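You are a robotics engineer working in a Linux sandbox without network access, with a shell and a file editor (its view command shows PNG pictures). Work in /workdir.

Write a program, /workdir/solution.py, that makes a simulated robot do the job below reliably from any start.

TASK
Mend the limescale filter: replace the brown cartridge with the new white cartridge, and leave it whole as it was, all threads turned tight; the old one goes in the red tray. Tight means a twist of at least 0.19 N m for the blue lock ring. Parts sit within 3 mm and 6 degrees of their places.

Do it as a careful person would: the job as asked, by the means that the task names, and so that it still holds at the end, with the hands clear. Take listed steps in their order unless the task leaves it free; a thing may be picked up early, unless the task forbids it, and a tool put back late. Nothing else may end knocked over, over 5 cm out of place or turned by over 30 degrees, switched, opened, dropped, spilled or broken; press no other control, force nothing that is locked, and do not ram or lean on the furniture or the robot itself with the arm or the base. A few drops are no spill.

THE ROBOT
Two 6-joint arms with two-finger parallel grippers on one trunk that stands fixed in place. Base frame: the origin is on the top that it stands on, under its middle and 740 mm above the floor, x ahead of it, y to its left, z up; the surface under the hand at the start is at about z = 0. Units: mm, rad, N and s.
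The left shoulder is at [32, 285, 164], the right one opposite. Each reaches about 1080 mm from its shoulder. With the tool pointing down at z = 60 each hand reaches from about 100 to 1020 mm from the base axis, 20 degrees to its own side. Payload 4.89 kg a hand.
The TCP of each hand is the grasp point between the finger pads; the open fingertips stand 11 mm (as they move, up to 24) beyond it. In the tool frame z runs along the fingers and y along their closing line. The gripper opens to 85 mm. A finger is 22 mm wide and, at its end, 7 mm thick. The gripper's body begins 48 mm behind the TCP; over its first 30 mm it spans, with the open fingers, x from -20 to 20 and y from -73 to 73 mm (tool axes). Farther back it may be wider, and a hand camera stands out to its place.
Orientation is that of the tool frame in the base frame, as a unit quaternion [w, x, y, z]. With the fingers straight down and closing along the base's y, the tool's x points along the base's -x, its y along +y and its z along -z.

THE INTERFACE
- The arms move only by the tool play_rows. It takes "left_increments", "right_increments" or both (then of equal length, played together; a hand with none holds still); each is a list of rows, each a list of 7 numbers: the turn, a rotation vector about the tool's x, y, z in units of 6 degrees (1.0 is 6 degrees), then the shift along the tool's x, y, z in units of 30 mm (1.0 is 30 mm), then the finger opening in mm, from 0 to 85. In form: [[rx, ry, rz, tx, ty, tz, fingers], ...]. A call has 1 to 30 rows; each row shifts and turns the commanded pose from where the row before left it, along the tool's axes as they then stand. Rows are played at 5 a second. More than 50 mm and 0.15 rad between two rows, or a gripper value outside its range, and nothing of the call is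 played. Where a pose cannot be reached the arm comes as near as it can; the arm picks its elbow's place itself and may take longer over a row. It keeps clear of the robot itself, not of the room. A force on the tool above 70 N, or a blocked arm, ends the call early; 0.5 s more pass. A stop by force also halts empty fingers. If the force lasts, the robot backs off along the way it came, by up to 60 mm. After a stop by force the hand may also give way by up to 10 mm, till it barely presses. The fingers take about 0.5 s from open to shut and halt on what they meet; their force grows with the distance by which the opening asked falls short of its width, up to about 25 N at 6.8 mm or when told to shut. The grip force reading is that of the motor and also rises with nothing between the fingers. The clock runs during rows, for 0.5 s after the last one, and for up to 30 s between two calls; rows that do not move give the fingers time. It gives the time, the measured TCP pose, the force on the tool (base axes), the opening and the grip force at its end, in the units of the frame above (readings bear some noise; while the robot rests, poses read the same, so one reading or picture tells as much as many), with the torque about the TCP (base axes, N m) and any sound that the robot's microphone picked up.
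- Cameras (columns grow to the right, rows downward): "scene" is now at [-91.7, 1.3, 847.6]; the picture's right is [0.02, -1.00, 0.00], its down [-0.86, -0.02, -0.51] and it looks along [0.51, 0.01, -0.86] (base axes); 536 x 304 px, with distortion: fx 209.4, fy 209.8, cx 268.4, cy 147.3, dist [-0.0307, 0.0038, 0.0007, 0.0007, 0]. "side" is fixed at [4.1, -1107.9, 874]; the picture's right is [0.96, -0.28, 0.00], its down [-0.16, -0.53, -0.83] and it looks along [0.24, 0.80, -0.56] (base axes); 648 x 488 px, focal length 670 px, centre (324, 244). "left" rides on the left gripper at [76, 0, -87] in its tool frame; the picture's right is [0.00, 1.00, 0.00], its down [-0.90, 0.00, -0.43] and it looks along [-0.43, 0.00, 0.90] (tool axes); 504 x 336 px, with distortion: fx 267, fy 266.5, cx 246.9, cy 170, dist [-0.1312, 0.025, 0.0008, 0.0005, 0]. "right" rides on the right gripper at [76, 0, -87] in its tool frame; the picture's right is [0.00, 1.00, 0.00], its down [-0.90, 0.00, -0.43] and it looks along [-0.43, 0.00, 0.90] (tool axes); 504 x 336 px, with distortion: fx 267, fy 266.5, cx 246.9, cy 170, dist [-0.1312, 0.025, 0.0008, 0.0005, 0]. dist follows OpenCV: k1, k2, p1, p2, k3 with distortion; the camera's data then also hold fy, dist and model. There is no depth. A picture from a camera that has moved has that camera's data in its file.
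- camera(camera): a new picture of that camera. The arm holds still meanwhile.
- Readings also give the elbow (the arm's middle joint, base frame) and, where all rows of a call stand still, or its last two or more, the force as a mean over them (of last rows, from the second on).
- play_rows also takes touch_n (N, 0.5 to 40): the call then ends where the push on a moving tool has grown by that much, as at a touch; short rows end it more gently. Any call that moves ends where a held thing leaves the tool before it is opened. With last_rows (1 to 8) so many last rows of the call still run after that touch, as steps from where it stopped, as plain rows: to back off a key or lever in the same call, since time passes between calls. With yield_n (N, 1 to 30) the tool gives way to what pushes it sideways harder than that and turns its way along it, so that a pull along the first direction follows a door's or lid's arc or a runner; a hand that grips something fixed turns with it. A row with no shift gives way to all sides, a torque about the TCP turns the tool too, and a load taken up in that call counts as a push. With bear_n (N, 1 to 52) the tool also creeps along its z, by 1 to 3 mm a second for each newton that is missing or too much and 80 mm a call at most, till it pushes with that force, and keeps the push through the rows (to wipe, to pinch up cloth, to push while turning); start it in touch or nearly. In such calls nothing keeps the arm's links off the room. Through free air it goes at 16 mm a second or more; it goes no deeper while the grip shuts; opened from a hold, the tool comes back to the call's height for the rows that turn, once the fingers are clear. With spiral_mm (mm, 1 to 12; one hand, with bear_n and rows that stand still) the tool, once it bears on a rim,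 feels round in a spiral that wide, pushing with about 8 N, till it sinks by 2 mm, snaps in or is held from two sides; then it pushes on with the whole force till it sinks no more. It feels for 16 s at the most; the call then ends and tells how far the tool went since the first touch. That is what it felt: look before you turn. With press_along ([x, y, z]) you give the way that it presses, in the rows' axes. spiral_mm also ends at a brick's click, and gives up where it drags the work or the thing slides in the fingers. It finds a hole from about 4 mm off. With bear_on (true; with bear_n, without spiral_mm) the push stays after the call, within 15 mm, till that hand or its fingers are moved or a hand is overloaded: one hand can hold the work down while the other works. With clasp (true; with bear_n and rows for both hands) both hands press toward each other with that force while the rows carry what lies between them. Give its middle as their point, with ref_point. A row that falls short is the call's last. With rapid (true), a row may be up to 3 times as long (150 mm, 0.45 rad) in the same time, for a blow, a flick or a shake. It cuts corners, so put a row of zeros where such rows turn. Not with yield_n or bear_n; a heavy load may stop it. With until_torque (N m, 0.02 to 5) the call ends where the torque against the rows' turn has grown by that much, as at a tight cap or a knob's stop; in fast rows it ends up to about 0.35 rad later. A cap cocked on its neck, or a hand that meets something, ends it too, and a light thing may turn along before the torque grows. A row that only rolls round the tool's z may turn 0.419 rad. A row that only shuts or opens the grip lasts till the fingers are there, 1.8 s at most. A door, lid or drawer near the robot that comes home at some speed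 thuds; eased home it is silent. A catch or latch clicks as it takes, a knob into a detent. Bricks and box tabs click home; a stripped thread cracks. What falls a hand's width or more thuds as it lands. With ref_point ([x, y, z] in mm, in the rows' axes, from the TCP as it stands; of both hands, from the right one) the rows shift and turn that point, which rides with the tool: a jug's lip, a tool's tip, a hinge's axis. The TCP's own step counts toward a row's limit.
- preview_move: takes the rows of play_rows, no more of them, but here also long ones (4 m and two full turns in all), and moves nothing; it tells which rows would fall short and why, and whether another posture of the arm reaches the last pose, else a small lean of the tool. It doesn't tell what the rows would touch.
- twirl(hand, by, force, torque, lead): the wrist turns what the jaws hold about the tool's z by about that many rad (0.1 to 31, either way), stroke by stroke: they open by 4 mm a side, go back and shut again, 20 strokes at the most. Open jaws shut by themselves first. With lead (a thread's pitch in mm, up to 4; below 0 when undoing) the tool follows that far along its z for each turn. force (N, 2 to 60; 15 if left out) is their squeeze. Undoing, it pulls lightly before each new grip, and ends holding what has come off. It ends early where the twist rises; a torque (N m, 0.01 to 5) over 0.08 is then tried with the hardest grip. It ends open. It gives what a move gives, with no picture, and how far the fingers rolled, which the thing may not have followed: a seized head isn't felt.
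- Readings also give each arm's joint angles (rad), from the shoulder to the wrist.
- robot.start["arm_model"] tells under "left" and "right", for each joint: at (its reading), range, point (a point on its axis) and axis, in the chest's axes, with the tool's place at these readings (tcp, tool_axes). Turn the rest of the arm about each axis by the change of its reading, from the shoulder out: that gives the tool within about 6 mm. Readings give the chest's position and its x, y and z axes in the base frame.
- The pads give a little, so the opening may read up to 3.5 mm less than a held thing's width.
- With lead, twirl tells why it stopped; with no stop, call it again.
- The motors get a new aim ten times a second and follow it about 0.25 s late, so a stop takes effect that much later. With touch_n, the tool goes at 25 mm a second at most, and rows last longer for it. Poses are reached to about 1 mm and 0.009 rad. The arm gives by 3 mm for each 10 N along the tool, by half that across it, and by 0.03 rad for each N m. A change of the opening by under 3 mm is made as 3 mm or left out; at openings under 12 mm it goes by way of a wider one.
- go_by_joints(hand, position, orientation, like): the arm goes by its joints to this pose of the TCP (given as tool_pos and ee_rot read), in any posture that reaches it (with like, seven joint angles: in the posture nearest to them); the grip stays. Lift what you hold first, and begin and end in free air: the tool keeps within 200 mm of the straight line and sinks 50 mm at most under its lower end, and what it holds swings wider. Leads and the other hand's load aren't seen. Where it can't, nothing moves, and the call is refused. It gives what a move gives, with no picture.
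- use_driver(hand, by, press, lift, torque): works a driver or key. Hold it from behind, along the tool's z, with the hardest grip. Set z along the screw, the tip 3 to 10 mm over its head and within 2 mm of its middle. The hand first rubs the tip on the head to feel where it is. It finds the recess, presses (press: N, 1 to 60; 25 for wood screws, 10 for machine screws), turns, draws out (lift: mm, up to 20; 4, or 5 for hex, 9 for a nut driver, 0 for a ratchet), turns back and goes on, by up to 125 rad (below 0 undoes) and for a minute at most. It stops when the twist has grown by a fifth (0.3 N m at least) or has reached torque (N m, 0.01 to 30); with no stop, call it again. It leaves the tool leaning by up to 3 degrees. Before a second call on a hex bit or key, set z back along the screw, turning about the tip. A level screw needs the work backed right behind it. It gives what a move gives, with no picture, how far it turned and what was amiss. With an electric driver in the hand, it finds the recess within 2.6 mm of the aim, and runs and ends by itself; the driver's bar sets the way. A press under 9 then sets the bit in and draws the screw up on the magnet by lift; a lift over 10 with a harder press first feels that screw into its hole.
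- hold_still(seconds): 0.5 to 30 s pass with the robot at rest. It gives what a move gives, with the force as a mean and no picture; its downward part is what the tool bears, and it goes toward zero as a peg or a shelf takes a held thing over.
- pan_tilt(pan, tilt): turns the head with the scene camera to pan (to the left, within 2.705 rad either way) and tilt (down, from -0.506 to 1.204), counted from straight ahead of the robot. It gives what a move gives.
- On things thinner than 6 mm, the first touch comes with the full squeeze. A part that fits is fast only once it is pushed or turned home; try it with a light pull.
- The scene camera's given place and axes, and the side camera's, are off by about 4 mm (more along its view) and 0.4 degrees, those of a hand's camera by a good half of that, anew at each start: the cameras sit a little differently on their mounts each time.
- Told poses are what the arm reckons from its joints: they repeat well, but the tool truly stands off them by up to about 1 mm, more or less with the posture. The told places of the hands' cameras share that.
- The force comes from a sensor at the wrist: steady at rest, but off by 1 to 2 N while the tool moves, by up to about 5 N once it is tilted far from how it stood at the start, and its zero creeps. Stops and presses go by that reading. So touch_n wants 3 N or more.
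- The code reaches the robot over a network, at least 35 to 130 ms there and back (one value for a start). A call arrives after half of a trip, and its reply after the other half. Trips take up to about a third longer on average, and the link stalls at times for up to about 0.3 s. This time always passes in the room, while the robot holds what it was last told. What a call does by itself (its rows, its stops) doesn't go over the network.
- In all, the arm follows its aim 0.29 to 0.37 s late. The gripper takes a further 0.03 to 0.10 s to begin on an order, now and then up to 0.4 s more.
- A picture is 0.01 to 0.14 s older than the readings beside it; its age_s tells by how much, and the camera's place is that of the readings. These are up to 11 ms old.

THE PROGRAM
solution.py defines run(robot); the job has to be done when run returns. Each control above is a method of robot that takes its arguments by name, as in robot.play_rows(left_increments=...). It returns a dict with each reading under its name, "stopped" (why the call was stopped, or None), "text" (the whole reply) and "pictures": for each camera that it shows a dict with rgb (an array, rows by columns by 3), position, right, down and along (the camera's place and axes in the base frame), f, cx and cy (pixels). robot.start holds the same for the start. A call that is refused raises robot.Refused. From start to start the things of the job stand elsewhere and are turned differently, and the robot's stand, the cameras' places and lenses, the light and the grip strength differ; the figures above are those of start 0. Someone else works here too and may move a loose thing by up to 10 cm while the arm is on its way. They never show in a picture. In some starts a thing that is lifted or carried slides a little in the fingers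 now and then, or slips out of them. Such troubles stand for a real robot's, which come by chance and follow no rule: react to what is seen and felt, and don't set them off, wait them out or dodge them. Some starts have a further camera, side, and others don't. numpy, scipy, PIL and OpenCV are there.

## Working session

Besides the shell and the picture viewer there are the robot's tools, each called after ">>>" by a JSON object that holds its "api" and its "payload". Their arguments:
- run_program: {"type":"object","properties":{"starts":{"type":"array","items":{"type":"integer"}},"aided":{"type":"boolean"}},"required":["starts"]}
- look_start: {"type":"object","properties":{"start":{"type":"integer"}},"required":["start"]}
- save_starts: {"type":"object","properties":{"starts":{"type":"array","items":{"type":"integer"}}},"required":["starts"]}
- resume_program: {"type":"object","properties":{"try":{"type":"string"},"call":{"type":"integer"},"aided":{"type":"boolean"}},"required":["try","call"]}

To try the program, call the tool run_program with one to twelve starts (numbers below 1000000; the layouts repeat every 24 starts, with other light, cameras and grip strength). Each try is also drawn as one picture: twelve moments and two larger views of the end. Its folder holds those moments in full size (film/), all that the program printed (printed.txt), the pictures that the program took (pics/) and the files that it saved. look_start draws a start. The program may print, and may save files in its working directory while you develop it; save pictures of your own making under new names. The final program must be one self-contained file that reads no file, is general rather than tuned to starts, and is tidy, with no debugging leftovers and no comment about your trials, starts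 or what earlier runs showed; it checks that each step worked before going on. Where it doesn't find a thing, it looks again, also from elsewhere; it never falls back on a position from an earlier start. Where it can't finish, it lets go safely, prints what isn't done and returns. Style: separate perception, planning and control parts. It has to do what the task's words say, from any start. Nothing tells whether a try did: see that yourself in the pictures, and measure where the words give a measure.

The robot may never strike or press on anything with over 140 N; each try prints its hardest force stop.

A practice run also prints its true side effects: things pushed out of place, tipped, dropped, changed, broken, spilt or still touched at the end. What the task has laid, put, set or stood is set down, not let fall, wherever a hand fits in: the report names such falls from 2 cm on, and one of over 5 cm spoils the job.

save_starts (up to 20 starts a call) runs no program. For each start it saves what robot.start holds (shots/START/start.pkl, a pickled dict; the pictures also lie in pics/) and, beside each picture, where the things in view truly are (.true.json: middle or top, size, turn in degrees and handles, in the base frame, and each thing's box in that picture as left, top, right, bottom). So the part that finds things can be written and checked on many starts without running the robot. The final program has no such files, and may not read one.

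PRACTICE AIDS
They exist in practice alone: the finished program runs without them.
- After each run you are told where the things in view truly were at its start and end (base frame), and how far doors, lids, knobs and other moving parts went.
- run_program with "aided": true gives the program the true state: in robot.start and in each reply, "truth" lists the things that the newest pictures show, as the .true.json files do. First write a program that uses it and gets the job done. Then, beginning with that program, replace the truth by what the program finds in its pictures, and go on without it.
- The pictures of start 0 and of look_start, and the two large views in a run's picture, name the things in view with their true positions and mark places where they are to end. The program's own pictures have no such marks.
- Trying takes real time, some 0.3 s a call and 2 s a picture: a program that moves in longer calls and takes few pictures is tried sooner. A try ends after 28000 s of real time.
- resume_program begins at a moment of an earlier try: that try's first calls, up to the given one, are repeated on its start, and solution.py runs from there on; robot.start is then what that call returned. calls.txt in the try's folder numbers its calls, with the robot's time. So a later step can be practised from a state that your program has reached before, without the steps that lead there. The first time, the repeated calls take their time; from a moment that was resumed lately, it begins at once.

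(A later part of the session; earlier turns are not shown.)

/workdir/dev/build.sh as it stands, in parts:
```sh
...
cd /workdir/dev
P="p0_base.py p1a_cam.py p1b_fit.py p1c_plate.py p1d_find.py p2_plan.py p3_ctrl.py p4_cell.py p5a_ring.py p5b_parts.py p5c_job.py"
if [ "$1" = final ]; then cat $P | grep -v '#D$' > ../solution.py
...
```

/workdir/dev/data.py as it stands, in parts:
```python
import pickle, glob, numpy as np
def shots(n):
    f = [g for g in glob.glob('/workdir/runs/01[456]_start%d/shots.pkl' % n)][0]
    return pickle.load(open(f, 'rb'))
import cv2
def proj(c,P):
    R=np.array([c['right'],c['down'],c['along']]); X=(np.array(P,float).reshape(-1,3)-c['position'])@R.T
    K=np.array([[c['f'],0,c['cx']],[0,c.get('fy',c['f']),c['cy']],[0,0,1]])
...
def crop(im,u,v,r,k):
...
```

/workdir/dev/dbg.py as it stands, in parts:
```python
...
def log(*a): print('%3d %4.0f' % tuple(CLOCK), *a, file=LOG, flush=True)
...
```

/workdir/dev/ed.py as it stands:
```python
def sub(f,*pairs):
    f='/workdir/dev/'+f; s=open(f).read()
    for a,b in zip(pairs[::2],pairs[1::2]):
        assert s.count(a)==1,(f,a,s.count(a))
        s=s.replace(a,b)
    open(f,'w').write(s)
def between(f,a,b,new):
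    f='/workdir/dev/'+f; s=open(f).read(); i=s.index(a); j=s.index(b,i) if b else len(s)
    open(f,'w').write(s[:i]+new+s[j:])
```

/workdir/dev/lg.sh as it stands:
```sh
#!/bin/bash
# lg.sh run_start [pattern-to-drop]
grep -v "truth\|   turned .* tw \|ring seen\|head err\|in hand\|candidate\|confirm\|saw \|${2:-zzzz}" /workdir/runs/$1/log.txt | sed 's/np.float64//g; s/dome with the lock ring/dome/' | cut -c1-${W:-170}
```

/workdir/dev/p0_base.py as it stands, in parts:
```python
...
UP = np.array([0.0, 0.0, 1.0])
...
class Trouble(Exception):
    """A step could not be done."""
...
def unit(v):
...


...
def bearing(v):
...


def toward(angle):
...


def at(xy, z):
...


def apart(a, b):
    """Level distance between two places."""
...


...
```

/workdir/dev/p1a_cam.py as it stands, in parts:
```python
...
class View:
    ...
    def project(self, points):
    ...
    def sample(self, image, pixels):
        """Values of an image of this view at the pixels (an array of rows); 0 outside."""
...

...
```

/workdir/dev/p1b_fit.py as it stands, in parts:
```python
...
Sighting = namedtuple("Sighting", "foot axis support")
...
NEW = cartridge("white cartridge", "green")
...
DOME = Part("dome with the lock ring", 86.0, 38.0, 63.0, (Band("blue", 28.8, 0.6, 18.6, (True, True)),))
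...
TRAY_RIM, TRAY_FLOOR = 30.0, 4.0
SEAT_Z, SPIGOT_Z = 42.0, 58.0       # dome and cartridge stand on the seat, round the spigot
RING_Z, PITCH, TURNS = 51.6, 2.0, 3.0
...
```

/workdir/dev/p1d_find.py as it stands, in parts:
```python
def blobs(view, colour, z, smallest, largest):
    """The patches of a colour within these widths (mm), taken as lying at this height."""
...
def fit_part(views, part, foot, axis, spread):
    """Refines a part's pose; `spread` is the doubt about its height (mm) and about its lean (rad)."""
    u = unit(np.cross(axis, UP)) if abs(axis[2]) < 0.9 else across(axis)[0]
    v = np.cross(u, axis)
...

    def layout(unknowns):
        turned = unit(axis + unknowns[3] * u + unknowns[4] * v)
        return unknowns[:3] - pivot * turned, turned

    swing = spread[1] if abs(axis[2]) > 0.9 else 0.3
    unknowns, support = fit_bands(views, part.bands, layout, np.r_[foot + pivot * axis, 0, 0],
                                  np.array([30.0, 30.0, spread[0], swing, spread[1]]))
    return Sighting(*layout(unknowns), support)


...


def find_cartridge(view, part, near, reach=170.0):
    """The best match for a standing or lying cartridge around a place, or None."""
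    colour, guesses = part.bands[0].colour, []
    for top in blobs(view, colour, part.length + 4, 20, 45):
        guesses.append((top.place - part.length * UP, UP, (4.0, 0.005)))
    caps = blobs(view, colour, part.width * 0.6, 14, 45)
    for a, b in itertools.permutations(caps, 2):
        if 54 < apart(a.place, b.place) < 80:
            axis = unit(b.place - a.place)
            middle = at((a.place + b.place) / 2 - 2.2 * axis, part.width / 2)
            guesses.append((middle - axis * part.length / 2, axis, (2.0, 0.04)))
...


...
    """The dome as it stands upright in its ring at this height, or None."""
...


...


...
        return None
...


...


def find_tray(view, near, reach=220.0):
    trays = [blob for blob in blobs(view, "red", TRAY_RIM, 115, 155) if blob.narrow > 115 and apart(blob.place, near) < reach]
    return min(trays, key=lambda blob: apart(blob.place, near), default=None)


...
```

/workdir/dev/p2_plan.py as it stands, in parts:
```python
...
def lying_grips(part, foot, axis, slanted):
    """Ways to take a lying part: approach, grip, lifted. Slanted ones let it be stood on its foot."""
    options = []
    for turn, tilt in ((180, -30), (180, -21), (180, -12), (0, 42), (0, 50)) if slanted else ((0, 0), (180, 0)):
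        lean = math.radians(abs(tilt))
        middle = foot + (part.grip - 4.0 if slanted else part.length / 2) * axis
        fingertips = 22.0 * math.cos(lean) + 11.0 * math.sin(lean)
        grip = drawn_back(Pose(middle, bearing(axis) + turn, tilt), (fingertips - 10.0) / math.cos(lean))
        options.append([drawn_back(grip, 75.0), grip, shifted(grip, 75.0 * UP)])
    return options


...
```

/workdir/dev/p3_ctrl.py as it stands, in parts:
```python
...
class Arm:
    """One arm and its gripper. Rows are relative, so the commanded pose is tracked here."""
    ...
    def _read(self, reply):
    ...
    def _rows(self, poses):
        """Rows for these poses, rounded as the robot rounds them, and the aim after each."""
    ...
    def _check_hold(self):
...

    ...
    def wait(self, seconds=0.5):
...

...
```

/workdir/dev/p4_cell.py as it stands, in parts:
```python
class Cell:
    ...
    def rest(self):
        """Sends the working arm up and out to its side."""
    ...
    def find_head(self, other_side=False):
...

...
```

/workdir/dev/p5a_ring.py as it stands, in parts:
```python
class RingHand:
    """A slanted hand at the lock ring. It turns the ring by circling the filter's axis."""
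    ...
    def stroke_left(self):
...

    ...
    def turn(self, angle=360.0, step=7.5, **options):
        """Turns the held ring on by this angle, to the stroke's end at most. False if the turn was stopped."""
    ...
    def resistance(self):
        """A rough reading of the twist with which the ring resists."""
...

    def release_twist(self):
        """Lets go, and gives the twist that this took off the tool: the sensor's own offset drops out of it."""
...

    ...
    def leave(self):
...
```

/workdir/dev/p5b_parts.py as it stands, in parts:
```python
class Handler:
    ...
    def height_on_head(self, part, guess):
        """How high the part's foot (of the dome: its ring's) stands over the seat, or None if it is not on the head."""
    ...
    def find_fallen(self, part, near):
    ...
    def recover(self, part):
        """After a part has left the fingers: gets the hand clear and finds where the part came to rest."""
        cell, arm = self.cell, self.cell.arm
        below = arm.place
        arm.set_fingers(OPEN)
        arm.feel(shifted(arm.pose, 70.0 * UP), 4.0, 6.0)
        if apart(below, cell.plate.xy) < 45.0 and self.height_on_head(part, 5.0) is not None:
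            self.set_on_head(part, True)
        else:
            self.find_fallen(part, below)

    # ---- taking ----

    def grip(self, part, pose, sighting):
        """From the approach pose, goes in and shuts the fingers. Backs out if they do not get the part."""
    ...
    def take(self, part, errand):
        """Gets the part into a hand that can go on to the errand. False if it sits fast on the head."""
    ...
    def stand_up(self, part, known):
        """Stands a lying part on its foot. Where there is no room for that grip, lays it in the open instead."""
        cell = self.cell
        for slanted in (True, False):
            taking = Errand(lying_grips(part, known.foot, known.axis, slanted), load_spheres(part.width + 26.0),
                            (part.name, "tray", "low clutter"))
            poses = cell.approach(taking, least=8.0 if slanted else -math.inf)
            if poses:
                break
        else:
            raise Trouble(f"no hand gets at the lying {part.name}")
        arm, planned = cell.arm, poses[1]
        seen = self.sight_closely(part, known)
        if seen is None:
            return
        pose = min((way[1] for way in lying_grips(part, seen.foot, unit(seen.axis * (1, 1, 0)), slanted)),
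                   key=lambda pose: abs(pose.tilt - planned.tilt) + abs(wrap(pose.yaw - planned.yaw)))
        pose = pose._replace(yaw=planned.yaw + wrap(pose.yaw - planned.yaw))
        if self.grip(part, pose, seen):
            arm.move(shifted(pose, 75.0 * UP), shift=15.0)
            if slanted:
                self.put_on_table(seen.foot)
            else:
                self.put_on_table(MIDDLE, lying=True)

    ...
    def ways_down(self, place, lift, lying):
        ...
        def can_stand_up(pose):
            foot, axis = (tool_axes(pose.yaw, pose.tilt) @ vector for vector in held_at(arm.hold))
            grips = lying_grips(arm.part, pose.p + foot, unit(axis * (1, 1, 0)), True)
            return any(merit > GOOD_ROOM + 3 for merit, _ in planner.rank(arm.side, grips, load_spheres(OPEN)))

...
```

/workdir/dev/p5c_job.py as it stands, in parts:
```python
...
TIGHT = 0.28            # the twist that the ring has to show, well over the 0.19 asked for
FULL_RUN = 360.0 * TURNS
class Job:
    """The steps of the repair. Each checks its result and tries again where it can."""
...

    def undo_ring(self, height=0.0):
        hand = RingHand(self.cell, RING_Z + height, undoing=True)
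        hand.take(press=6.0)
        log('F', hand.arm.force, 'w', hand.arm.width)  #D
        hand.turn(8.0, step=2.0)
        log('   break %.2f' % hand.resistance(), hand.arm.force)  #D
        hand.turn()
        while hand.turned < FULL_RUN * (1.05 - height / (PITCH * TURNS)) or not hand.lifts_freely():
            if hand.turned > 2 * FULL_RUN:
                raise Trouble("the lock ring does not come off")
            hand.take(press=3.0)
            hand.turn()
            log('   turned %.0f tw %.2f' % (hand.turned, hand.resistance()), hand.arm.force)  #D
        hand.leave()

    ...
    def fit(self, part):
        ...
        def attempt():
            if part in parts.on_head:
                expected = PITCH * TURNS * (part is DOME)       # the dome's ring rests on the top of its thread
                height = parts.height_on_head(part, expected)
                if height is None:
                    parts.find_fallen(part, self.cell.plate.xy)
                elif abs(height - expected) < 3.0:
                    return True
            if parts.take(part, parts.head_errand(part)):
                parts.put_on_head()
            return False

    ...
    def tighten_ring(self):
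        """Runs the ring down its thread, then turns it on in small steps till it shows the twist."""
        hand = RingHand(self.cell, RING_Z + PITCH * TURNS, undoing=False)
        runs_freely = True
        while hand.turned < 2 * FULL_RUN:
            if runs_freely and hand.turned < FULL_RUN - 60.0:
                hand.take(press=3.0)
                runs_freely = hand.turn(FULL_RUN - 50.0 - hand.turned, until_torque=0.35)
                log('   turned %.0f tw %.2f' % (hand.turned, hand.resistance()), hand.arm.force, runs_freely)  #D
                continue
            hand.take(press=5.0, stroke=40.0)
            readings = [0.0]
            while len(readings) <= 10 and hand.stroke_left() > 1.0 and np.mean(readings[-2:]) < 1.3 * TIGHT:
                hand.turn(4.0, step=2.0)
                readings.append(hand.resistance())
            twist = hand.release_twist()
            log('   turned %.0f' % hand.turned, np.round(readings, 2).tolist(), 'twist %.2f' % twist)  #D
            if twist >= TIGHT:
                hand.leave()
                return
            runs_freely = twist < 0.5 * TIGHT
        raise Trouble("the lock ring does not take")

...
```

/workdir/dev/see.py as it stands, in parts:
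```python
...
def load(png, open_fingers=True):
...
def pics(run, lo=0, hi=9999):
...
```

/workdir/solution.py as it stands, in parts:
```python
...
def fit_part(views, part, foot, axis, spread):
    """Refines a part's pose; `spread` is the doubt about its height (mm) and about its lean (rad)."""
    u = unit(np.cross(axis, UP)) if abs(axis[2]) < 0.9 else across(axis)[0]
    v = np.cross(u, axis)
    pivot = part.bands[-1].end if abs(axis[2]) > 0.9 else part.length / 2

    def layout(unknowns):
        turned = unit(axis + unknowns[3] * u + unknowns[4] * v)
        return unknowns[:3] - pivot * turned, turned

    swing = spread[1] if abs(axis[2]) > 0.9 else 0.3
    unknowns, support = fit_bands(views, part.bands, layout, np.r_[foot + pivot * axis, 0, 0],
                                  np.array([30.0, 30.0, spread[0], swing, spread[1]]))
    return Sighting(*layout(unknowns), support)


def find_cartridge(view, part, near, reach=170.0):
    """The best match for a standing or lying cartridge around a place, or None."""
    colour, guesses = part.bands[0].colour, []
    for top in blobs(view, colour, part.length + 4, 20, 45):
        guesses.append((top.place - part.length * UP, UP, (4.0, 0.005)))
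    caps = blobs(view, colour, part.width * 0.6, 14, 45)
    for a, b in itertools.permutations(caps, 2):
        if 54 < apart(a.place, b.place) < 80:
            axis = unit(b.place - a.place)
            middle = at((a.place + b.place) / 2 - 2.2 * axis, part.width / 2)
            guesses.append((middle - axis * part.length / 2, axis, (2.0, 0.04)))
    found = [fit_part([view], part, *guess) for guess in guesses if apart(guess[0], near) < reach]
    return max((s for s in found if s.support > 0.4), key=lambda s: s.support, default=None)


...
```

View /workdir/pics/m.png

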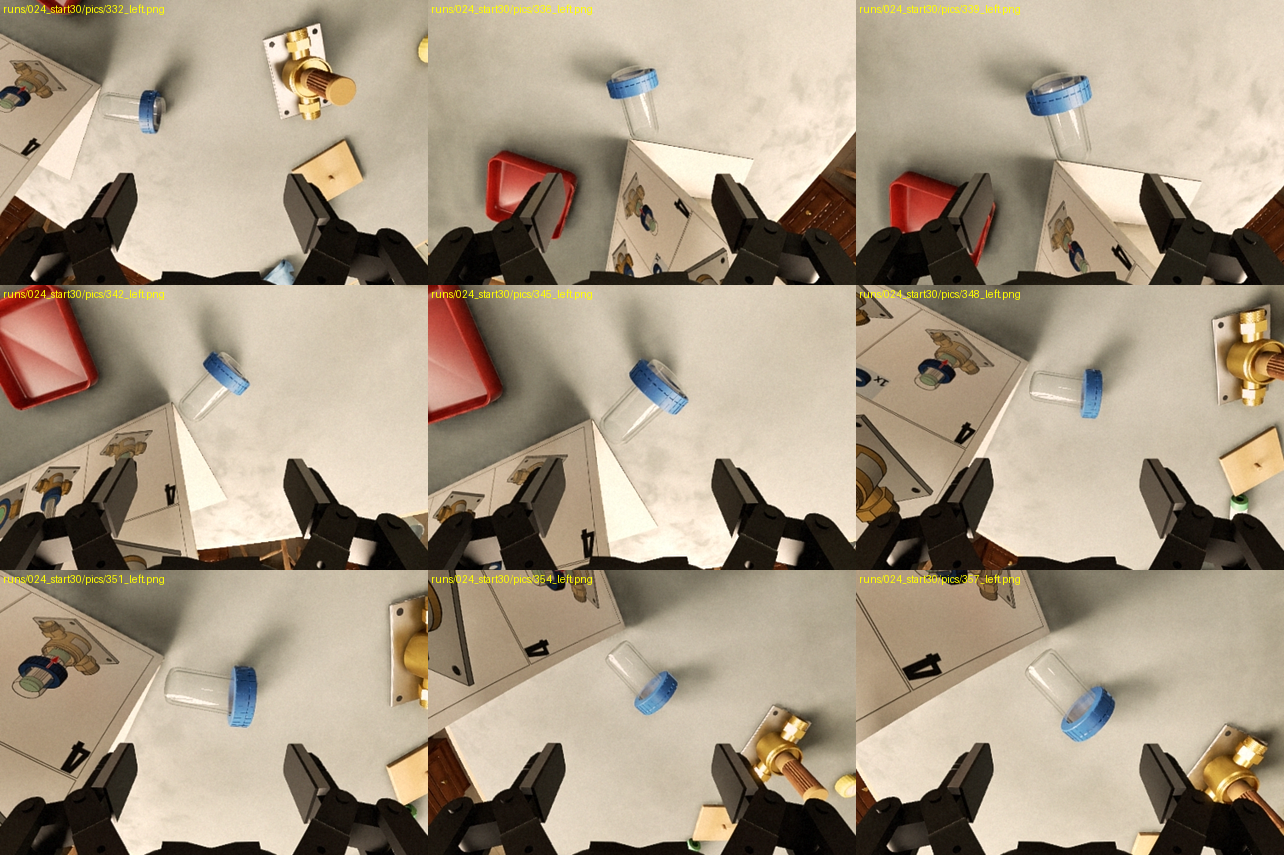

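```bash
cd /workdir/dev && python3 - <<'EOF'
from ed import *
sub('p1d_find.py',"    pivot = part.bands[-1].end if abs(axis[2]) > 0.9 else part.length / 2\n","    pivot = part.bands[-1].end * (1.0 if abs(axis[2]) > 0.9 else 0.5)\n")
between('p1d_find.py','def find_dome(','def find_tray(','''def find_standing_dome(view, near, reach=170.0, z=0.0):
    """The dome as it stands upright in its ring at this height, or None."""
    return best_of(fit_part([view], DOME, at(blob.place, z), UP, (0.5, 0.005))
                   for blob in blobs(view, "blue", z + 12, 50, 80) if apart(blob.place, near) < reach)


def wall_contrast(view, sighting):
    """How plainly the two long edges of the clear dome show where this sighting puts them."""
    sideways = unit(np.cross(sighting.axis, view.place - sighting.foot))
    points = (sighting.foot + np.arange(34.0, 72.0, 2.0)[:, None, None] * sighting.axis
              + np.arange(-25.0, 25.1)[:, None] * sideways)
    grey = np.log(view.sample(view.rgb.mean(2), view.project(points)) + 20)
    ridges = np.abs(np.median(grey[:, :-4] + grey[:, 4:] - 2 * grey[:, 2:-2], 0))
    return min(ridges[:11].max(), ridges[-11:].max())


def find_lying_dome(view, near, reach=170.0):
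    """The dome on its side, borne by the rim of its ring and by its closed end, or None."""
    band = DOME.bands[0]
    level = (band.start + band.end) / 2
    ring = best_of(fit_part([view], DOME, at(blob.place, band.radius) - level * toward(yaw), toward(yaw), (1.0, 0.04))
                   for blob in blobs(view, "blue", band.radius + 6, 48, 80) if apart(blob.place, near) < reach
                   for yaw in range(0, 180, 20))
    if ring is None:
        return None
    middle = ring.foot + level * ring.axis
    axes = [unit(toward(bearing(sense * ring.axis)) - DOME_DROOP * UP) for sense in (1, -1)]
    ways = [Sighting(middle - level * axis, axis, ring.support) for axis in axes]
    (faint, _), (plain, index) = sorted((wall_contrast(view, way), i) for i, way in enumerate(ways))
    print('   contrast %.3f %.3f' % (faint, plain))  #T
    return ways[index] if plain > max(2.0 * faint, 0.015) else None


def find_dome(view, near):
    standing = find_standing_dome(view, near)
    if standing is not None and standing.support > 0.6:
        return standing
    return best_of(found for found in (standing, find_lying_dome(view, near)) if found is not None)


''')
sub('p1d_find.py','''    found = [fit_part([view], part, *guess) for guess in guesses if apart(guess[0], near) < reach]
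    return max((s for s in found if s.support > 0.4), key=lambda s: s.support, default=None)
''','''    return best_of(fit_part([view], part, *guess) for guess in guesses if apart(guess[0], near) < reach)
''','def find_cartridge(','''def best_of(sightings):
    return max((s for s in sightings if s.support > 0.4), key=lambda s: s.support, default=None)


def find_cartridge(''')
sub('p1b_fit.py','TRAY_RIM, TRAY_FLOOR','DOME_DROOP = 0.15                   # the slope of its axis when the dome lies on its side\nTRAY_RIM, TRAY_FLOOR')
sub('p5a_ring.py','find_dome(view','find_standing_dome(view')
EOF
cat > t_ld.py <<'EOF'
from see import *
for f in pics('024_start30',280):
    v=load(f); t=time.time(); s=find_dome(v,(440,-85)); st=find_standing_dome(v,(440,-85))
    print(f[-13:], s and (s.foot+9.6*s.axis-(433,-72,28), s.foot+43*s.axis-(451,-95,24), '%.0f'%bearing(s.axis), '%.2f'%s.support), st and st.support,'%.1fs'%(time.time()-t))
for f in pics('024_start30',0,279):
    v=load(f); print(f[-13:], find_lying_dome(v,(364,-27)), getattr(find_standing_dome(v,(364,-27)),'support',None))
EOF
python3 t_ld.py
```

```text
/291_left.png (array([-68.36,  43.59, -18.43]), array([-86.37,  66.59,  18.97]), '138', '0.52') 0.5208333333333334 0.4s
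/305_left.png (array([-69.08,  43.83, -18.44]), array([-87.09,  66.83,  18.96]), '142', '0.56') 0.5625 0.4s
/319_left.png (array([-28.91,  13.83, -18.48]), array([-46.91,  36.83,  18.92]), '163', '0.48') 0.4791666666666667 0.4s
   contrast 0.011 0.249
/332_left.png (array([-2.84, -1.3 ,  0.44]), array([ 0.23, -3.74, -0.51]), '-50', '0.69') None 0.4s
   contrast 0.012 0.115
/336_left.png (array([-0.29,  1.  ,  0.05]), array([ 3.06, -1.21, -0.9 ]), '-50', '0.74') None 0.4s
   contrast 0.010 0.131
/339_left.png (array([-0.52,  0.9 , -0.67]), array([ 3.09, -1.08, -1.63]), '-49', '0.64') None 0.4s
   contrast 0.006 0.145
/342_left.png (array([-0.85, -0.82,  0.15]), array([ 2.57, -2.96, -0.81]), '-50', '0.74') None 0.4s
   contrast 0.009 0.239
/345_left.png (array([-1.37, -0.36, -0.06]), array([ 1.79, -2.72, -1.01]), '-50', '0.67') None 0.4s
   contrast 0.008 0.148
/348_left.png (array([-1.16, -1.91,  0.46]), array([ 2.68, -3.7 , -0.5 ]), '-49', '0.84') None 0.4s
   contrast 0.010 0.247
/351_left.png (array([-1.25, -2.28,  0.03]), array([ 2.61, -4.03, -0.92]), '-49', '0.76') None 0.4s
   contrast 0.013 0.080
/354_left.png (array([ 0.32, -2.19, -0.04]), array([ 4.35, -3.81, -1.  ]), '-48', '0.90') None 0.4s
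   contrast 0.010 0.090
/357_left.png (array([ 0.23, -2.81, -0.09]), array([ 4.13, -4.53, -1.04]), '-48', '0.80') None 0.4s
/277_left.png None 0.4791666666666667
```

```bash
cd /workdir/dev && python3 - <<'EOF'
from ed import *
sub('p1d_find.py',"    print('   contrast %.3f %.3f' % (faint, plain))  #T\n","",'2.0 * faint, 0.015','2.0 * faint, 0.035')
sub('p2_plan.py','''        middle = foot + (part.grip - 4.0 if slanted else part.length / 2) * axis
''','''        middle = foot + (part.grip - (4.0 if slanted else 18.0)) * axis
''','(fingertips - 10.0) / math.cos(lean))','(fingertips + 4.0 - part.width / 2) / math.cos(lean))')
sub('p5b_parts.py','lying_grips(part, seen.foot, unit(seen.axis * (1, 1, 0)), slanted)','lying_grips(part, seen.foot, seen.axis, slanted)',
'pose.p + foot, unit(axis * (1, 1, 0)), True)','pose.p + foot, axis, True)',
'''            self.find_fallen(part, below)
''','''            self.find_fallen(part, below)
            for other in list(self.on_head):
                if self.height_on_head(other, 0.0) is None:
                    self.find_fallen(other, cell.plate.xy)
''','gets the hand clear and finds where the part came to rest."""','gets the hand clear, and finds the part and what it may have knocked off."""')
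between('p5c_job.py','    def undo_ring(self','        while hand.turned < FULL_RUN * (1.05','''    def break_loose(self, ring_z):
        """Turns the ring off its seat. A head that turns along is turned back, and then held down harder."""
        cell = self.cell
        for press in (6.0, 9.0, 12.0):
            hand = RingHand(cell, ring_z, undoing=True)
            yaw = cell.plate.yaw
            hand.take(press)
            log('F', hand.arm.force, 'w', hand.arm.width)  #D
            hand.turn(8.0, step=2.0)
            log('   break %.2f' % hand.resistance(), hand.arm.force)  #D
            hand.turn(22.0)
            twist = hand.release_twist()
            log('   loose? twist= %.2f' % twist)  #D
            if twist < 0.18:
                return hand
            hand.leave()
            cell.find_head()
            log('   head turned %.1f' % (cell.plate.yaw - yaw))  #D
            if cell.plate.yaw - yaw < 10.0:
                return RingHand(cell, ring_z, undoing=True)
            hand = RingHand(cell, ring_z, undoing=False)
            hand.take(press=0.0)
            hand.turn(cell.plate.yaw - yaw, step=3.0)
            hand.leave()
        raise Trouble("the head turns along with the lock ring")

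    def undo_ring(self, height=0.0):
        hand = self.break_loose(RING_Z + height)
''')
sub('p5c_job.py','''            while len(readings) <= 10 and hand.stroke_left() > 1.0 and np.mean(readings[-2:]) < 1.3 * TIGHT:
                hand.turn(4.0, step=2.0)
''','''            while len(readings) <= 14 and hand.stroke_left() > 1.0 and np.mean(readings[-2:]) < 1.3 * TIGHT:
                hand.turn(4.0 if readings[-1] < 0.5 * TIGHT else 2.0, step=2.0)
''','''            if part in parts.on_head:
                expected''','''            if part is DOME and NEW not in parts.on_head:
                self.fit(NEW)
            if part in parts.on_head:
                expected''')
EOF
cat > x3.py <<'EOF'

import random as _r
RNG = _r.Random(); INJ = dict(left=3, p=0.3, skip_tighten=True, parts=None)
_follow = Arm.follow
def follow(self, poses, **options):
    if self.part is not None and INJ['left'] > 0 and not options and len(poses) >= 3 and RNG.random() < INJ['p'] * (1.6 if self.part is DOME else 1):
        INJ['left'] -= 1
        poses = poses[:30]; k = RNG.randrange(len(poses))
        stretch = poses[:k + 3]; stretch += [stretch[-1]] * (k + 5 - len(stretch))
        rows, aims = self._rows(stretch[:30])
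        for row in rows[k:k + 3]: row[6] = self.part.width + 7
        log('INJECT stop ', self.part.name, 'row', k, 'of', len(poses), poses[k].p, 'hold', np.array(self.hold))
        self._read(self.robot.play_rows(**{self.side + '_increments': rows}))
        self.pose, self._aim = stretch[:30][-1], aims[-1]
        self.wait(); self._check_hold()
        return False
    return _follow(self, poses, **options)
Arm.follow = follow
if INJ['skip_tighten']: Job.close_up = lambda self: None
EOF
./build.sh x3.py; python3 lint.py
```

```text
1966 ../solution.py
undefined set()
unused ['run', '__getattr__']
attrs {'append'}
long [1357, 1928, 1934, 1953]
```

>>> {"api": "run_program", "payload": {"starts": [29,31,34,35,36,37], "aided": true}}

```text
start 29: the program ran to its end; ended at 687 s after 507 calls; force stops 0; side effects: none; picture: runs/025_start29/film.png
truly, at the start (base frame, mm): limescale filter head middle [291.0, -64.0, 29.0], turned -177.0 degrees; white cartridge middle [214.0, 171.0, 46.0], turned 166.0 degrees; clear filter dome middle [291.0, -64.0, 85.0], turned -177.0 degrees; blue lock ring middle [291.0, -64.0, 52.0], turned -177.0 degrees; brown cartridge middle [291.0, -64.0, 80.0], turned -177.0 degrees; scale scrap top [201.0, -274.0, 4.0], turned -56.0 degrees; limescale filter leaflet middle [510.0, -349.0, 133.0], turned -91.0 degrees; blue pyjama top middle [449.0, 368.0, 23.0], its own corners (two of the hem, then the upper outer ends) [[360.0, 348.0, 2.0], [430.0, 289.0, 15.0], [504.0, 280.0, 11.0], [413.0, 469.0, 1.0]], the middle of its top edge [556.0, 335.0, 14.0], 24% lying open
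truly, at the end (base frame, mm): limescale filter head middle [292.0, -64.0, 29.0], turned -176.0 degrees; white cartridge middle [293.0, -64.0, 80.0], turned 169.0 degrees; clear filter dome middle [293.0, -64.0, 85.0], turned 105.0 degrees; blue lock ring middle [292.0, -64.0, 57.0], turned 164.0 degrees; brown cartridge middle [203.0, -275.0, 42.0], turned -179.0 degrees; scale scrap top [201.0, -274.0, 4.0], turned -56.0 degrees; muddy handkerchief middle [-352.0, -832.0, 21.0], its own corners [[-233.0, -752.0, 21.0], [-426.0, -712.0, 21.0], [-467.0, -907.0, 21.0], [-274.0, -947.0, 21.0]], 100% lying open
Done.

start 31: the program ran to its end; ended at 718 s after 520 calls; force stops 0; side effects: none; picture: runs/025_start31/film.png
truly, at the start (base frame, mm): limescale filter head middle [226.0, 48.0, 29.0], turned -141.0 degrees; white cartridge middle [263.0, 204.0, 46.0], turned -146.0 degrees; clear filter dome middle [226.0, 48.0, 85.0], turned -141.0 degrees; blue lock ring middle [226.0, 48.0, 52.0], turned -141.0 degrees; brown cartridge middle [226.0, 48.0, 80.0], turned -141.0 degrees; scale scrap top [354.0, -249.0, 4.0], turned -116.0 degrees; blue pyjama top middle [599.0, 418.0, 23.0], its own corners (two of the hem, then the upper outer ends) [[510.0, 398.0, 2.0], [580.0, 339.0, 15.0], [654.0, 330.0, 11.0], [564.0, 519.0, 1.0]], the middle of its top edge [706.0, 384.0, 14.0], 24% lying open; limescale filter leaflet middle [631.0, -352.0, 133.0], turned -86.0 degrees; red tray middle [354.0, -249.0, 15.0], turned -116.0 degrees; cartridge stand middle [294.0, 212.0, 10.0], turned -68.0 degrees
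truly, at the end (base frame, mm): limescale filter head middle [227.0, 51.0, 29.0], turned -131.0 degrees; white cartridge middle [227.0, 51.0, 80.0], turned -146.0 degrees; clear filter dome middle [227.0, 51.0, 85.0], turned -125.0 degrees; blue lock ring middle [227.0, 51.0, 57.0], turned -58.0 degrees; brown cartridge middle [355.0, -249.0, 42.0], turned -124.0 degrees; scale scrap top [354.0, -249.0, 4.0], turned -116.0 degrees; muddy handkerchief middle [-203.0, -782.0, 21.0], its own corners [[-83.0, -702.0, 21.0], [-276.0, -662.0, 21.0], [-317.0, -857.0, 21.0], [-124.0, -897.0, 21.0]], 100% lying open
Done.

start 34: the program ran to its end; ended at 785 s after 512 calls; force stops 0; side effects: none; picture: runs/025_start34/film.png
truly, at the start (base frame, mm): limescale filter head middle [270.0, 8.0, 29.0], turned -36.0 degrees; white cartridge middle [294.0, 229.0, 46.0], turned -50.0 degrees; clear filter dome middle [270.0, 8.0, 85.0], turned -36.0 degrees; blue lock ring middle [270.0, 8.0, 52.0], turned -36.0 degrees; brown cartridge middle [270.0, 8.0, 80.0], turned -36.0 degrees; scale scrap top [317.0, -269.0, 4.0], turned -107.0 degrees; limescale filter leaflet middle [564.0, -365.0, 133.0], turned -78.0 degrees; blue pyjama top middle [549.0, 368.0, 23.0], its own corners (two of the hem, then the upper outer ends) [[460.0, 348.0, 2.0], [530.0, 289.0, 15.0], [604.0, 280.0, 11.0], [514.0, 469.0, 1.0]], the middle of its top edge [656.0, 334.0, 14.0], 24% lying open; red tray middle [317.0, -269.0, 15.0], turned -107.0 degrees; cartridge stand middle [252.0, 196.0, 10.0], turned -93.0 degrees
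truly, at the end (base frame, mm): limescale filter head middle [270.0, 9.0, 29.0], turned -35.0 degrees; white cartridge middle [440.0, 54.0, 14.0], turned -73.0 degrees; clear filter dome middle [222.0, -82.0, 43.0], turned -22.0 degrees; blue lock ring middle [223.0, -83.0, 10.0], turned -52.0 degrees; brown cartridge middle [316.0, -269.0, 42.0], turned -34.0 degrees; scale scrap top [317.0, -269.0, 4.0], turned -107.0 degrees; muddy handkerchief middle [-253.0, -832.0, 21.0], its own corners [[-133.0, -752.0, 21.0], [-326.0, -712.0, 21.0], [-367.0, -907.0, 21.0], [-174.0, -947.0, 21.0]], 100% lying open
Stopped: there is no free place for the white cartridge. Not done: fit the white cartridge, put the dome back, tighten the lock ring, clear the hands.

start 35: the program ran to its end; ended at 656 s after 470 calls; force stops 0; side effects: scale old was dropped, not set down; picture: runs/025_start35/film.png
truly, at the start (base frame, mm): limescale filter head middle [452.0, -92.0, 29.0], turned -123.0 degrees; white cartridge middle [369.0, 252.0, 38.0], turned -57.0 degrees; clear filter dome middle [452.0, -92.0, 85.0], turned -123.0 degrees; blue lock ring middle [452.0, -92.0, 52.0], turned -123.0 degrees; brown cartridge middle [452.0, -92.0, 80.0], turned -123.0 degrees; scale scrap top [281.0, -264.0, 4.0], turned -98.0 degrees; limescale filter leaflet middle [644.0, -373.0, 133.0], turned -89.0 degrees; cartridge stand middle [280.0, 204.0, 10.0], turned -122.0 degrees; blue pyjama top middle [598.0, 418.0, 23.0], its own corners (two of the hem, then the upper outer ends) [[510.0, 398.0, 2.0], [580.0, 339.0, 15.0], [654.0, 330.0, 11.0], [563.0, 519.0, 1.0]], the middle of its top edge [706.0, 385.0, 14.0], 24% lying open
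truly, at the end (base frame, mm): limescale filter head middle [454.0, -91.0, 29.0], turned -122.0 degrees; white cartridge middle [369.0, 252.0, 38.0], turned -57.0 degrees; clear filter dome middle [362.0, 1.0, 43.0], turned -122.0 degrees; blue lock ring middle [361.0, 1.0, 10.0], turned -11.0 degrees; brown cartridge middle [329.0, -155.0, 14.0], turned -148.0 degrees; scale scrap top [283.0, -255.0, 4.0], turned -95.0 degrees; muddy handkerchief middle [-202.0, -782.0, 21.0], its own corners [[-83.0, -702.0, 21.0], [-276.0, -662.0, 21.0], [-317.0, -857.0, 21.0], [-124.0, -897.0, 21.0]], 100% lying open
Stopped: the brown cartridge could not be picked up. Not done: put the brown cartridge in the red tray, fit the white cartridge, put the dome back, tighten the lock ring, clear the hands.

start 36: the program ran to its end; ended at 621 s after 439 calls; force stops 0; side effects: none; picture: runs/025_start36/film.png
truly, at the start (base frame, mm): limescale filter head middle [235.0, 96.0, 29.0], turned -152.0 degrees; white cartridge middle [309.0, 263.0, 46.0], turned -70.0 degrees; clear filter dome middle [235.0, 96.0, 85.0], turned -152.0 degrees; blue lock ring middle [235.0, 96.0, 52.0], turned -152.0 degrees; brown cartridge middle [235.0, 96.0, 80.0], turned -152.0 degrees; scale scrap top [278.0, -247.0, 4.0], turned -66.0 degrees; blue pyjama top middle [549.0, 468.0, 23.0], its own corners (two of the hem, then the upper outer ends) [[460.0, 448.0, 2.0], [530.0, 389.0, 15.0], [604.0, 380.0, 11.0], [514.0, 569.0, 1.0]], the middle of its top edge [656.0, 434.0, 14.0], 24% lying open; limescale filter leaflet middle [589.0, -259.0, 133.0], turned -85.0 degrees; cartridge stand middle [262.0, 268.0, 10.0], turned -84.0 degrees
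truly, at the end (base frame, mm): limescale filter head middle [235.0, 93.0, 29.0], turned -152.0 degrees; white cartridge middle [234.0, 94.0, 80.0], turned -71.0 degrees; clear filter dome middle [235.0, 94.0, 85.0], turned 150.0 degrees; blue lock ring middle [235.0, 93.0, 57.0], turned -59.0 degrees; brown cartridge middle [277.0, -247.0, 42.0], turned -152.0 degrees; scale scrap top [278.0, -247.0, 4.0], turned -66.0 degrees; muddy handkerchief middle [-253.0, -732.0, 21.0], its own corners [[-133.0, -652.0, 21.0], [-326.0, -612.0, 21.0], [-367.0, -807.0, 21.0], [-174.0, -847.0, 21.0]], 100% lying open
Done.

start 37: the program ran to its end; ended at 925 s after 677 calls; force stops 0; side effects: none; picture: runs/025_start37/film.png
truly, at the start (base frame, mm): limescale filter head middle [219.0, 83.0, 29.0], turned -115.0 degrees; white cartridge middle [234.0, 242.0, 46.0], turned 162.0 degrees; clear filter dome middle [219.0, 83.0, 85.0], turned -115.0 degrees; blue lock ring middle [219.0, 83.0, 52.0], turned -115.0 degrees; brown cartridge middle [219.0, 83.0, 80.0], turned -115.0 degrees; scale scrap top [220.0, -144.0, 4.0], turned -92.0 degrees; blue pyjama top middle [499.0, 468.0, 23.0], its own corners (two of the hem, then the upper outer ends) [[410.0, 448.0, 2.0], [480.0, 389.0, 15.0], [554.0, 380.0, 11.0], [464.0, 569.0, 1.0]], the middle of its top edge [606.0, 434.0, 14.0], 24% lying open; limescale filter leaflet middle [506.0, -298.0, 133.0], turned -101.0 degrees; cartridge stand middle [253.0, 265.0, 10.0], turned -66.0 degrees; red tray middle [220.0, -144.0, 15.0], turned -92.0 degrees
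truly, at the end (base frame, mm): limescale filter head middle [221.0, 85.0, 29.0], turned -114.0 degrees; white cartridge middle [234.0, 242.0, 46.0], turned 162.0 degrees; clear filter dome middle [221.0, 85.0, 85.0], turned -118.0 degrees; blue lock ring middle [221.0, 85.0, 57.0], turned 49.0 degrees; brown cartridge middle [221.0, 85.0, 80.0], turned -111.0 degrees; scale scrap top [220.0, -144.0, 4.0], turned -92.0 degrees; muddy handkerchief middle [-303.0, -732.0, 21.0], its own corners [[-183.0, -652.0, 21.0], [-376.0, -612.0, 21.0], [-417.0, -807.0, 21.0], [-224.0, -847.0, 21.0]], 100% lying open
Stopped: the dome with the lock ring was not found. Not done: set the dome aside, put the brown cartridge in the red tray, fit the white cartridge, put the dome back, tighten the lock ring, clear the hands.
```

```bash
cd /workdir; for s in 29 31 36; do echo "## $s"; grep -E "INJECT|SLIPPED|found |missed|gripped|loose|break|head turned|hold changed|no way|set down" runs/025_start$s/log.txt | sed 's/np.float64//g; s/dome with the lock ring/dome/; s/array//g; s/ F \[.*//; s/Sighting//' | cut -c1-135; done
```

```text
## 29
126  158 found white cartridge (foot=([212. , 169.8,   8.2]), axis=([-0., -0.,  1.]), support=(0.7536231884057971))
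171  208    break 0.22 [-5.   0.  21.2]
180  217    loose? twist= 0.09
314  418 gripped dome left w 37.2 yaw 75 [ 0.3 63.4  0.1]
317  424 INJECT stop  dome row 6 of 9 [292.1  66.3 152.2] hold [ 0.3 63.4  0.1]
319  430 SLIPPED dome [293.   67.3 110. ]
326  440 found dome (foot=([289.5,  65. ,  -0.1]), axis=([-0.,  0.,  1.]), support=(0.6041666666666666))
340  456 gripped brown cartridge left w 27.4 yaw 75 [ 0.4 58.9 -0.2]
350  466    hold changed [ 0.4 58.9 -0.2] [ 1.2 61.8  0.6]
352  472 set down brown cartridge True dz 0.2 [ 1.5 -0.6  1. ]
369  493 gripped white cartridge left w 27.7 yaw 75 [-0.1 58.2  0. ]
399  529 gripped dome left w 36.9 yaw 75 [ 0.2 63.4 -0.2]
401  530 INJECT stop  dome row 3 of 7 [289.6  64.9 221.4] hold [ 0.2 63.4 -0.2]
403  535 SLIPPED dome [299.4   8.6 221.4]
415  549 found dome (foot=([345.8,  60.1,  30.5]), axis=([ 1. , -0.2, -0.1]), support=(0.9285714285714286))
431  570 gripped dome left w 37.6 yaw -14 [ -9.2  66.3 -57.5]
431  570 INJECT stop  dome row 1 of 5 [410.1  44.1  60.4] hold [ -9.2  66.3 -57.5]
433  574 SLIPPED dome [409.5  43.9  89.9]
445  588 found dome (foot=([341.5,  61.6,  30.2]), axis=([ 1. , -0.2, -0.1]), support=(0.7714285714285715))
461  607 gripped dome left w 36.9 yaw -14 [ -9.4  65.4 -57.4]
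467  616    hold changed [ -9.4  65.4 -57.4] [-10.3  68.7 -58.1]
469  621 set down dome True dz 1.1 [ 4.1  3.2 -1.2]
481  636 gripped dome left w 36.9 yaw -90 [ 0.5 62.6 -0.3]
## 31
117  149 found white cartridge (foot=([264.1, 201.5,   6.1]), axis=([-0., -0.,  1.]), support=(0.8840579710144928))
166  207    break 0.22 [-2.5 -0.1 19.4]
175  217    loose? twist= 0.08
259  368 gripped dome left w 37.2 yaw 30 [ 0.2 63.3 -0.3]
260  371 INJECT stop  dome row 3 of 6 [227.4  49.7 175.7] hold [ 0.2 63.3 -0.3]
262  375 SLIPPED dome [226.5  50.4 200.6]
276  392 gripped dome left w 36.8 yaw 30 [ 0.3 62.9 -0.2]
299  421    break 0.85 [-5.6  1.  17.6]
308  431    loose? twist= 0.61
313  437    head turned 9.4
355  494 gripped dome left w 37.6 yaw 30 [ 0.8 63.1 -0.1]
364  510 set down dome True dz 0.0 [-0.1 -0.2  1.3]
376  526 gripped brown cartridge left w 27.2 yaw 30 [ 0.1 58.1 -0.1]
379  530 INJECT stop  brown cartridge row 4 of 15 [262.3 -30.9 170. ] hold [ 0.1 58.1 -0.1]
381  535 SLIPPED brown cartridge [285.6 -85.7 169.5]
396  551 found brown cartridge (foot=([256. ,  -8.6,   0.1]), axis=([ 0., -0.,  1.]), support=(0.7101449275362319))
406  562 found brown cartridge (foot=([256. ,  -8.9,  -0.4]), axis=([0., 0., 1.]), support=(0.6956521739130435))
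415  574 gripped brown cartridge left w 27.2 yaw -45 [ 0.5 57.9 -0.1]
415  574 INJECT stop  brown cartridge row 1 of 3 [255.   -8.   85.8] hold [ 0.5 57.9 -0.1]
417  577 SLIPPED brown cartridge [254.9  -8.8 100.2]
422  584 found brown cartridge (foot=([255.7,  -8.8,   0.5]), axis=([ 0., -0.,  1.]), support=(0.8840579710144928))
428  590 found brown cartridge (foot=([256.4,  -9.4,  -2.2]), axis=([ 0., -0.,  1.]), support=(0.7246376811594203))
437  602 gripped brown cartridge left w 27.2 yaw -45 [-0.5 58.3 -0.1]
450  618 set down brown cartridge True dz 1.1 [-0.3 -0.1  0.9]
465  637 gripped white cartridge left w 27.2 yaw -45 [ 0.3 57.7  0. ]
494  672 gripped dome left w 37.2 yaw -45 [ 0.5 62.9 -0.2]
## 36
110  144 found white cartridge (foot=([309.4, 266.1,   8.7]), axis=([-0., -0.,  1.]), support=(0.6956521739130435))
159  204    break 0.44 [-3.2  0.  23.4]
168  214    loose? twist= 0.07
254  366 gripped dome left w 36.6 yaw 45 [ 0.3 63.   0.2]
257  372 INJECT stop  dome row 3 of 9 [262.3  -5.6 201. ] hold [ 0.3 63.   0.2]
259  377 SLIPPED dome [267.5 -30.6 176.4]
267  386 found dome (foot=([262.3,   6.4,  -0. ]), axis=([-0., -0.,  1.]), support=(0.6458333333333334))
279  399 gripped brown cartridge left w 27.4 yaw -15 [-0.1 58.9  0.2]
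293  419 set down brown cartridge True dz -0.0 [-0.3 -0.2  1.1]
310  442 gripped white cartridge left w 27.4 yaw 0 [ 0.2 58.7  0.3]
339  476 gripped dome left w 38.1 yaw -30 [ 0.2 63.  -0.2]
341  478 INJECT stop  dome row 3 of 7 [262.    6.3 221. ] hold [ 0.2 63.  -0.2]
343  482 SLIPPED dome [270.   49.7 220.5]
351  492 found dome (foot=([261.9,   5.7,  -0. ]), axis=([-0.,  0.,  1.]), support=(0.6875))
365  508 gripped dome left w 37.7 yaw 60 [ 0.3 63.2 -0.1]
365  508 INJECT stop  dome row 1 of 3 [261.9   5.8  89.7] hold [ 0.3 63.2 -0.1]
369  512 SLIPPED dome [261.4   5.9 204.3]
381  527 found dome (foot=([292.5, -24.1,  30.5]), axis=([ 0.7, -0.7, -0.1]), support=(0.8428571428571429))
397  549 gripped dome left w 36.6 yaw -46 [-10.4  65.1 -56.9]
401  556    hold changed [-10.4  65.1 -56.9] [-13.3  80.  -60.8]
403  561 set down dome True dz 2.2 [-4.8  2.4  0.2]
413  574 gripped dome left w 36.6 yaw -135 [-0.3 63.1  0. ]
419  580    hold changed [-0.3 63.1  0. ] [-0.2 61.7 -2.2]
```

```bash
cd /workdir && for s in 34 35 37; do echo "## $s"; dev/lg.sh 025_start$s settle | awk '/INJECT/{f=1} f' | sed 's/array//g; s/ F \[.*//; s/Sighting//' | cut -c1-135 | head -42; done
```

```text
## 34
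276  403 INJECT stop  dome row 4 of 6 [269.2   8.5 188.3] hold [-0.3 63.6 -0.1]
278  407 SLIPPED dome [268.9   8.6 201.1]
285  417    on head? dome 5.5 sup 0.67
292  426 gripped dome left w 36.8 yaw 75 [ 0.1 63.  -0.2]
293  428 stuck [ 1.   0.2 -1.6] [269.7   8.5 110.6]
303  439 ring window left -22.5 82.5
310  449
311  450    break 0.14 [-0.8  0.2 17.4]
320  461    loose? twist= 0.06
339  490    pull -0.1
350  505 gripped dome left w 36.8 yaw 75 [ 0.1 62.7 -0.1]
352  510 spot [ 204.4 -104.1    0. ]
353  510 INJECT stop  dome row 4 of 9 [ 204.4 -104.   201. ] hold [ 0.1 62.7 -0.1]
354  515       text heard: thud
355  516 SLIPPED dome [ 204.9 -104.   151. ]
365  528 found dome (foot=([222.7, -83.1,   0. ]), axis=([-0.,  0.,  1.]), support=(0.6666666666666666))
370  532    on head? brown cartridge -0.7 sup 0.77
370  532 == put the brown cartridge in the red tray
381  546 gripped brown cartridge left w 27.3 yaw 15 [-0.3 58.2 -0.1]
388  556    tray seen [-0.9 -0.8 15. ]
393  563 set down brown cartridge True dz -0.3 [ 0.8 -0.4  0.3]
399  569 in tray? [ 316.6 -269.1   41. ] [ 315.7 -269.9    4. ]
399  569 == fit the white cartridge
408  584 gripped white cartridge left w 27.3 yaw 15 [ 0.2 58.4  0. ]
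408  584 INJECT stop  white cartridge row 2 of 3 [293.8 229.6 105. ] hold [ 0.2 58.4  0. ]
417  597 lower white cartridge short 21.0
418  598    again short 21.3
420  616    spiral short 17.7
422  633    spiral short 13.6
424  648    spiral short 6.5
428  651    hold changed [ 0.2 58.4  0. ] [ 1.  83.3 -4. ]
428  651 spot [429.3   8.9   0. ]
431  655    hold changed [ 1.  83.3 -4. ] [ 1.4 83.8 -0.3]
433  660 set down white cartridge False dz -11.3 [ 1.1 -0.6 -1.2]
434  662 spot [423.9  50.3   0. ]
439  666    hold changed [ 1.4 83.8 -0.3] [ 1.8 82.6 -5.2]
441  672 set down white cartridge False dz -12.3 [ 0.2  0.3 -0.9]
442  673 spot [407.9  88.9   0. ]
445  675    hold changed [ 1.8 82.6 -5.2] [ 2.2 82.7 -1.1]
447  681 set down white cartridge False dz -12.6 [ 1.5 -0.7 -1. ]
448  682 spot [382.5 122.    0. ]
453  686    hold changed [ 2.2 82.7 -1.1] [ 2.6 82.2 -4.3]
## 35
319  451 INJECT stop  brown cartridge row 0 of 10 [ 439.3 -112.3  136. ] hold [ 0.4 58.4  0. ]
321  454 SLIPPED brown cartridge [ 405.4 -153.8  136.2]
329  464 found brown cartridge (foot=([ 309.5, -132.7,   12.3]), axis=([ 0.5, -0.9, -0. ]), support=(0.5603448275862069))
334  469 in tray? [ 327.2 -164.2   11.9] [ 281.7 -262.2    4. ]
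362  524 calibrated right 5 [-0.3, -0.71, 3.59, 0.16, -0.09, -0.13] worst 0.34 err [0.  0.1]
370  536 missed brown cartridge False 54.3 [ 343.2 -198.1   49.5] [ 336.6 -187.1   28.5]
383  550 missed brown cartridge False 54.3 [ 345.7 -196.5   50.8] [ 339.3 -185.5   28.9]
394  561 missed brown cartridge False 54.3 [ 345.1 -196.1   49.9] [ 339.1 -185.5   28.8]
407  575 missed brown cartridge False 54.3 [ 347.  -195.2   50. ] [ 341.1 -184.8   28.8]
420  588 missed brown cartridge False 54.3 [ 346.6 -194.7   50.1] [ 340.6 -183.8   28.5]
438  612 missed brown cartridge False 54.3 [ 350.5 -201.5   44.7] [ 342.6 -187.5   27.4]
451  625 missed brown cartridge False 54.3 [ 350.5 -197.2   44.7] [ 342.9 -185.    28.5]
462  637 missed brown cartridge False 54.3 [ 352.7 -199.    40.3] [ 344.4 -184.2   27. ]
464  639 TROUBLE the brown cartridge could not be picked up
## 37
255  368 INJECT stop  dome row 0 of 9 [241.1  70.3 201. ] hold [-0.4 62.7  0. ]
257  373 SLIPPED dome [284.8  42.6 200.9]
651  888    preview refuses right Pose(p=([-111.6, -542.6,  400. ]), yaw=(-30.0), tilt=0.0)
652  888    preview refuses right Pose(p=([-111.6, -542.6,  400. ]), yaw=(-30.0), tilt=0.0)
653  888    preview refuses right Pose(p=([-111.6, -542.6,  400. ]), yaw=(-30.0), tilt=0.0)
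653  888    no way right Pose(p=([-111.6, -542.6,  400. ]), yaw=(-30.0), tilt=0.0)
672  913 TROUBLE the dome was not found
```

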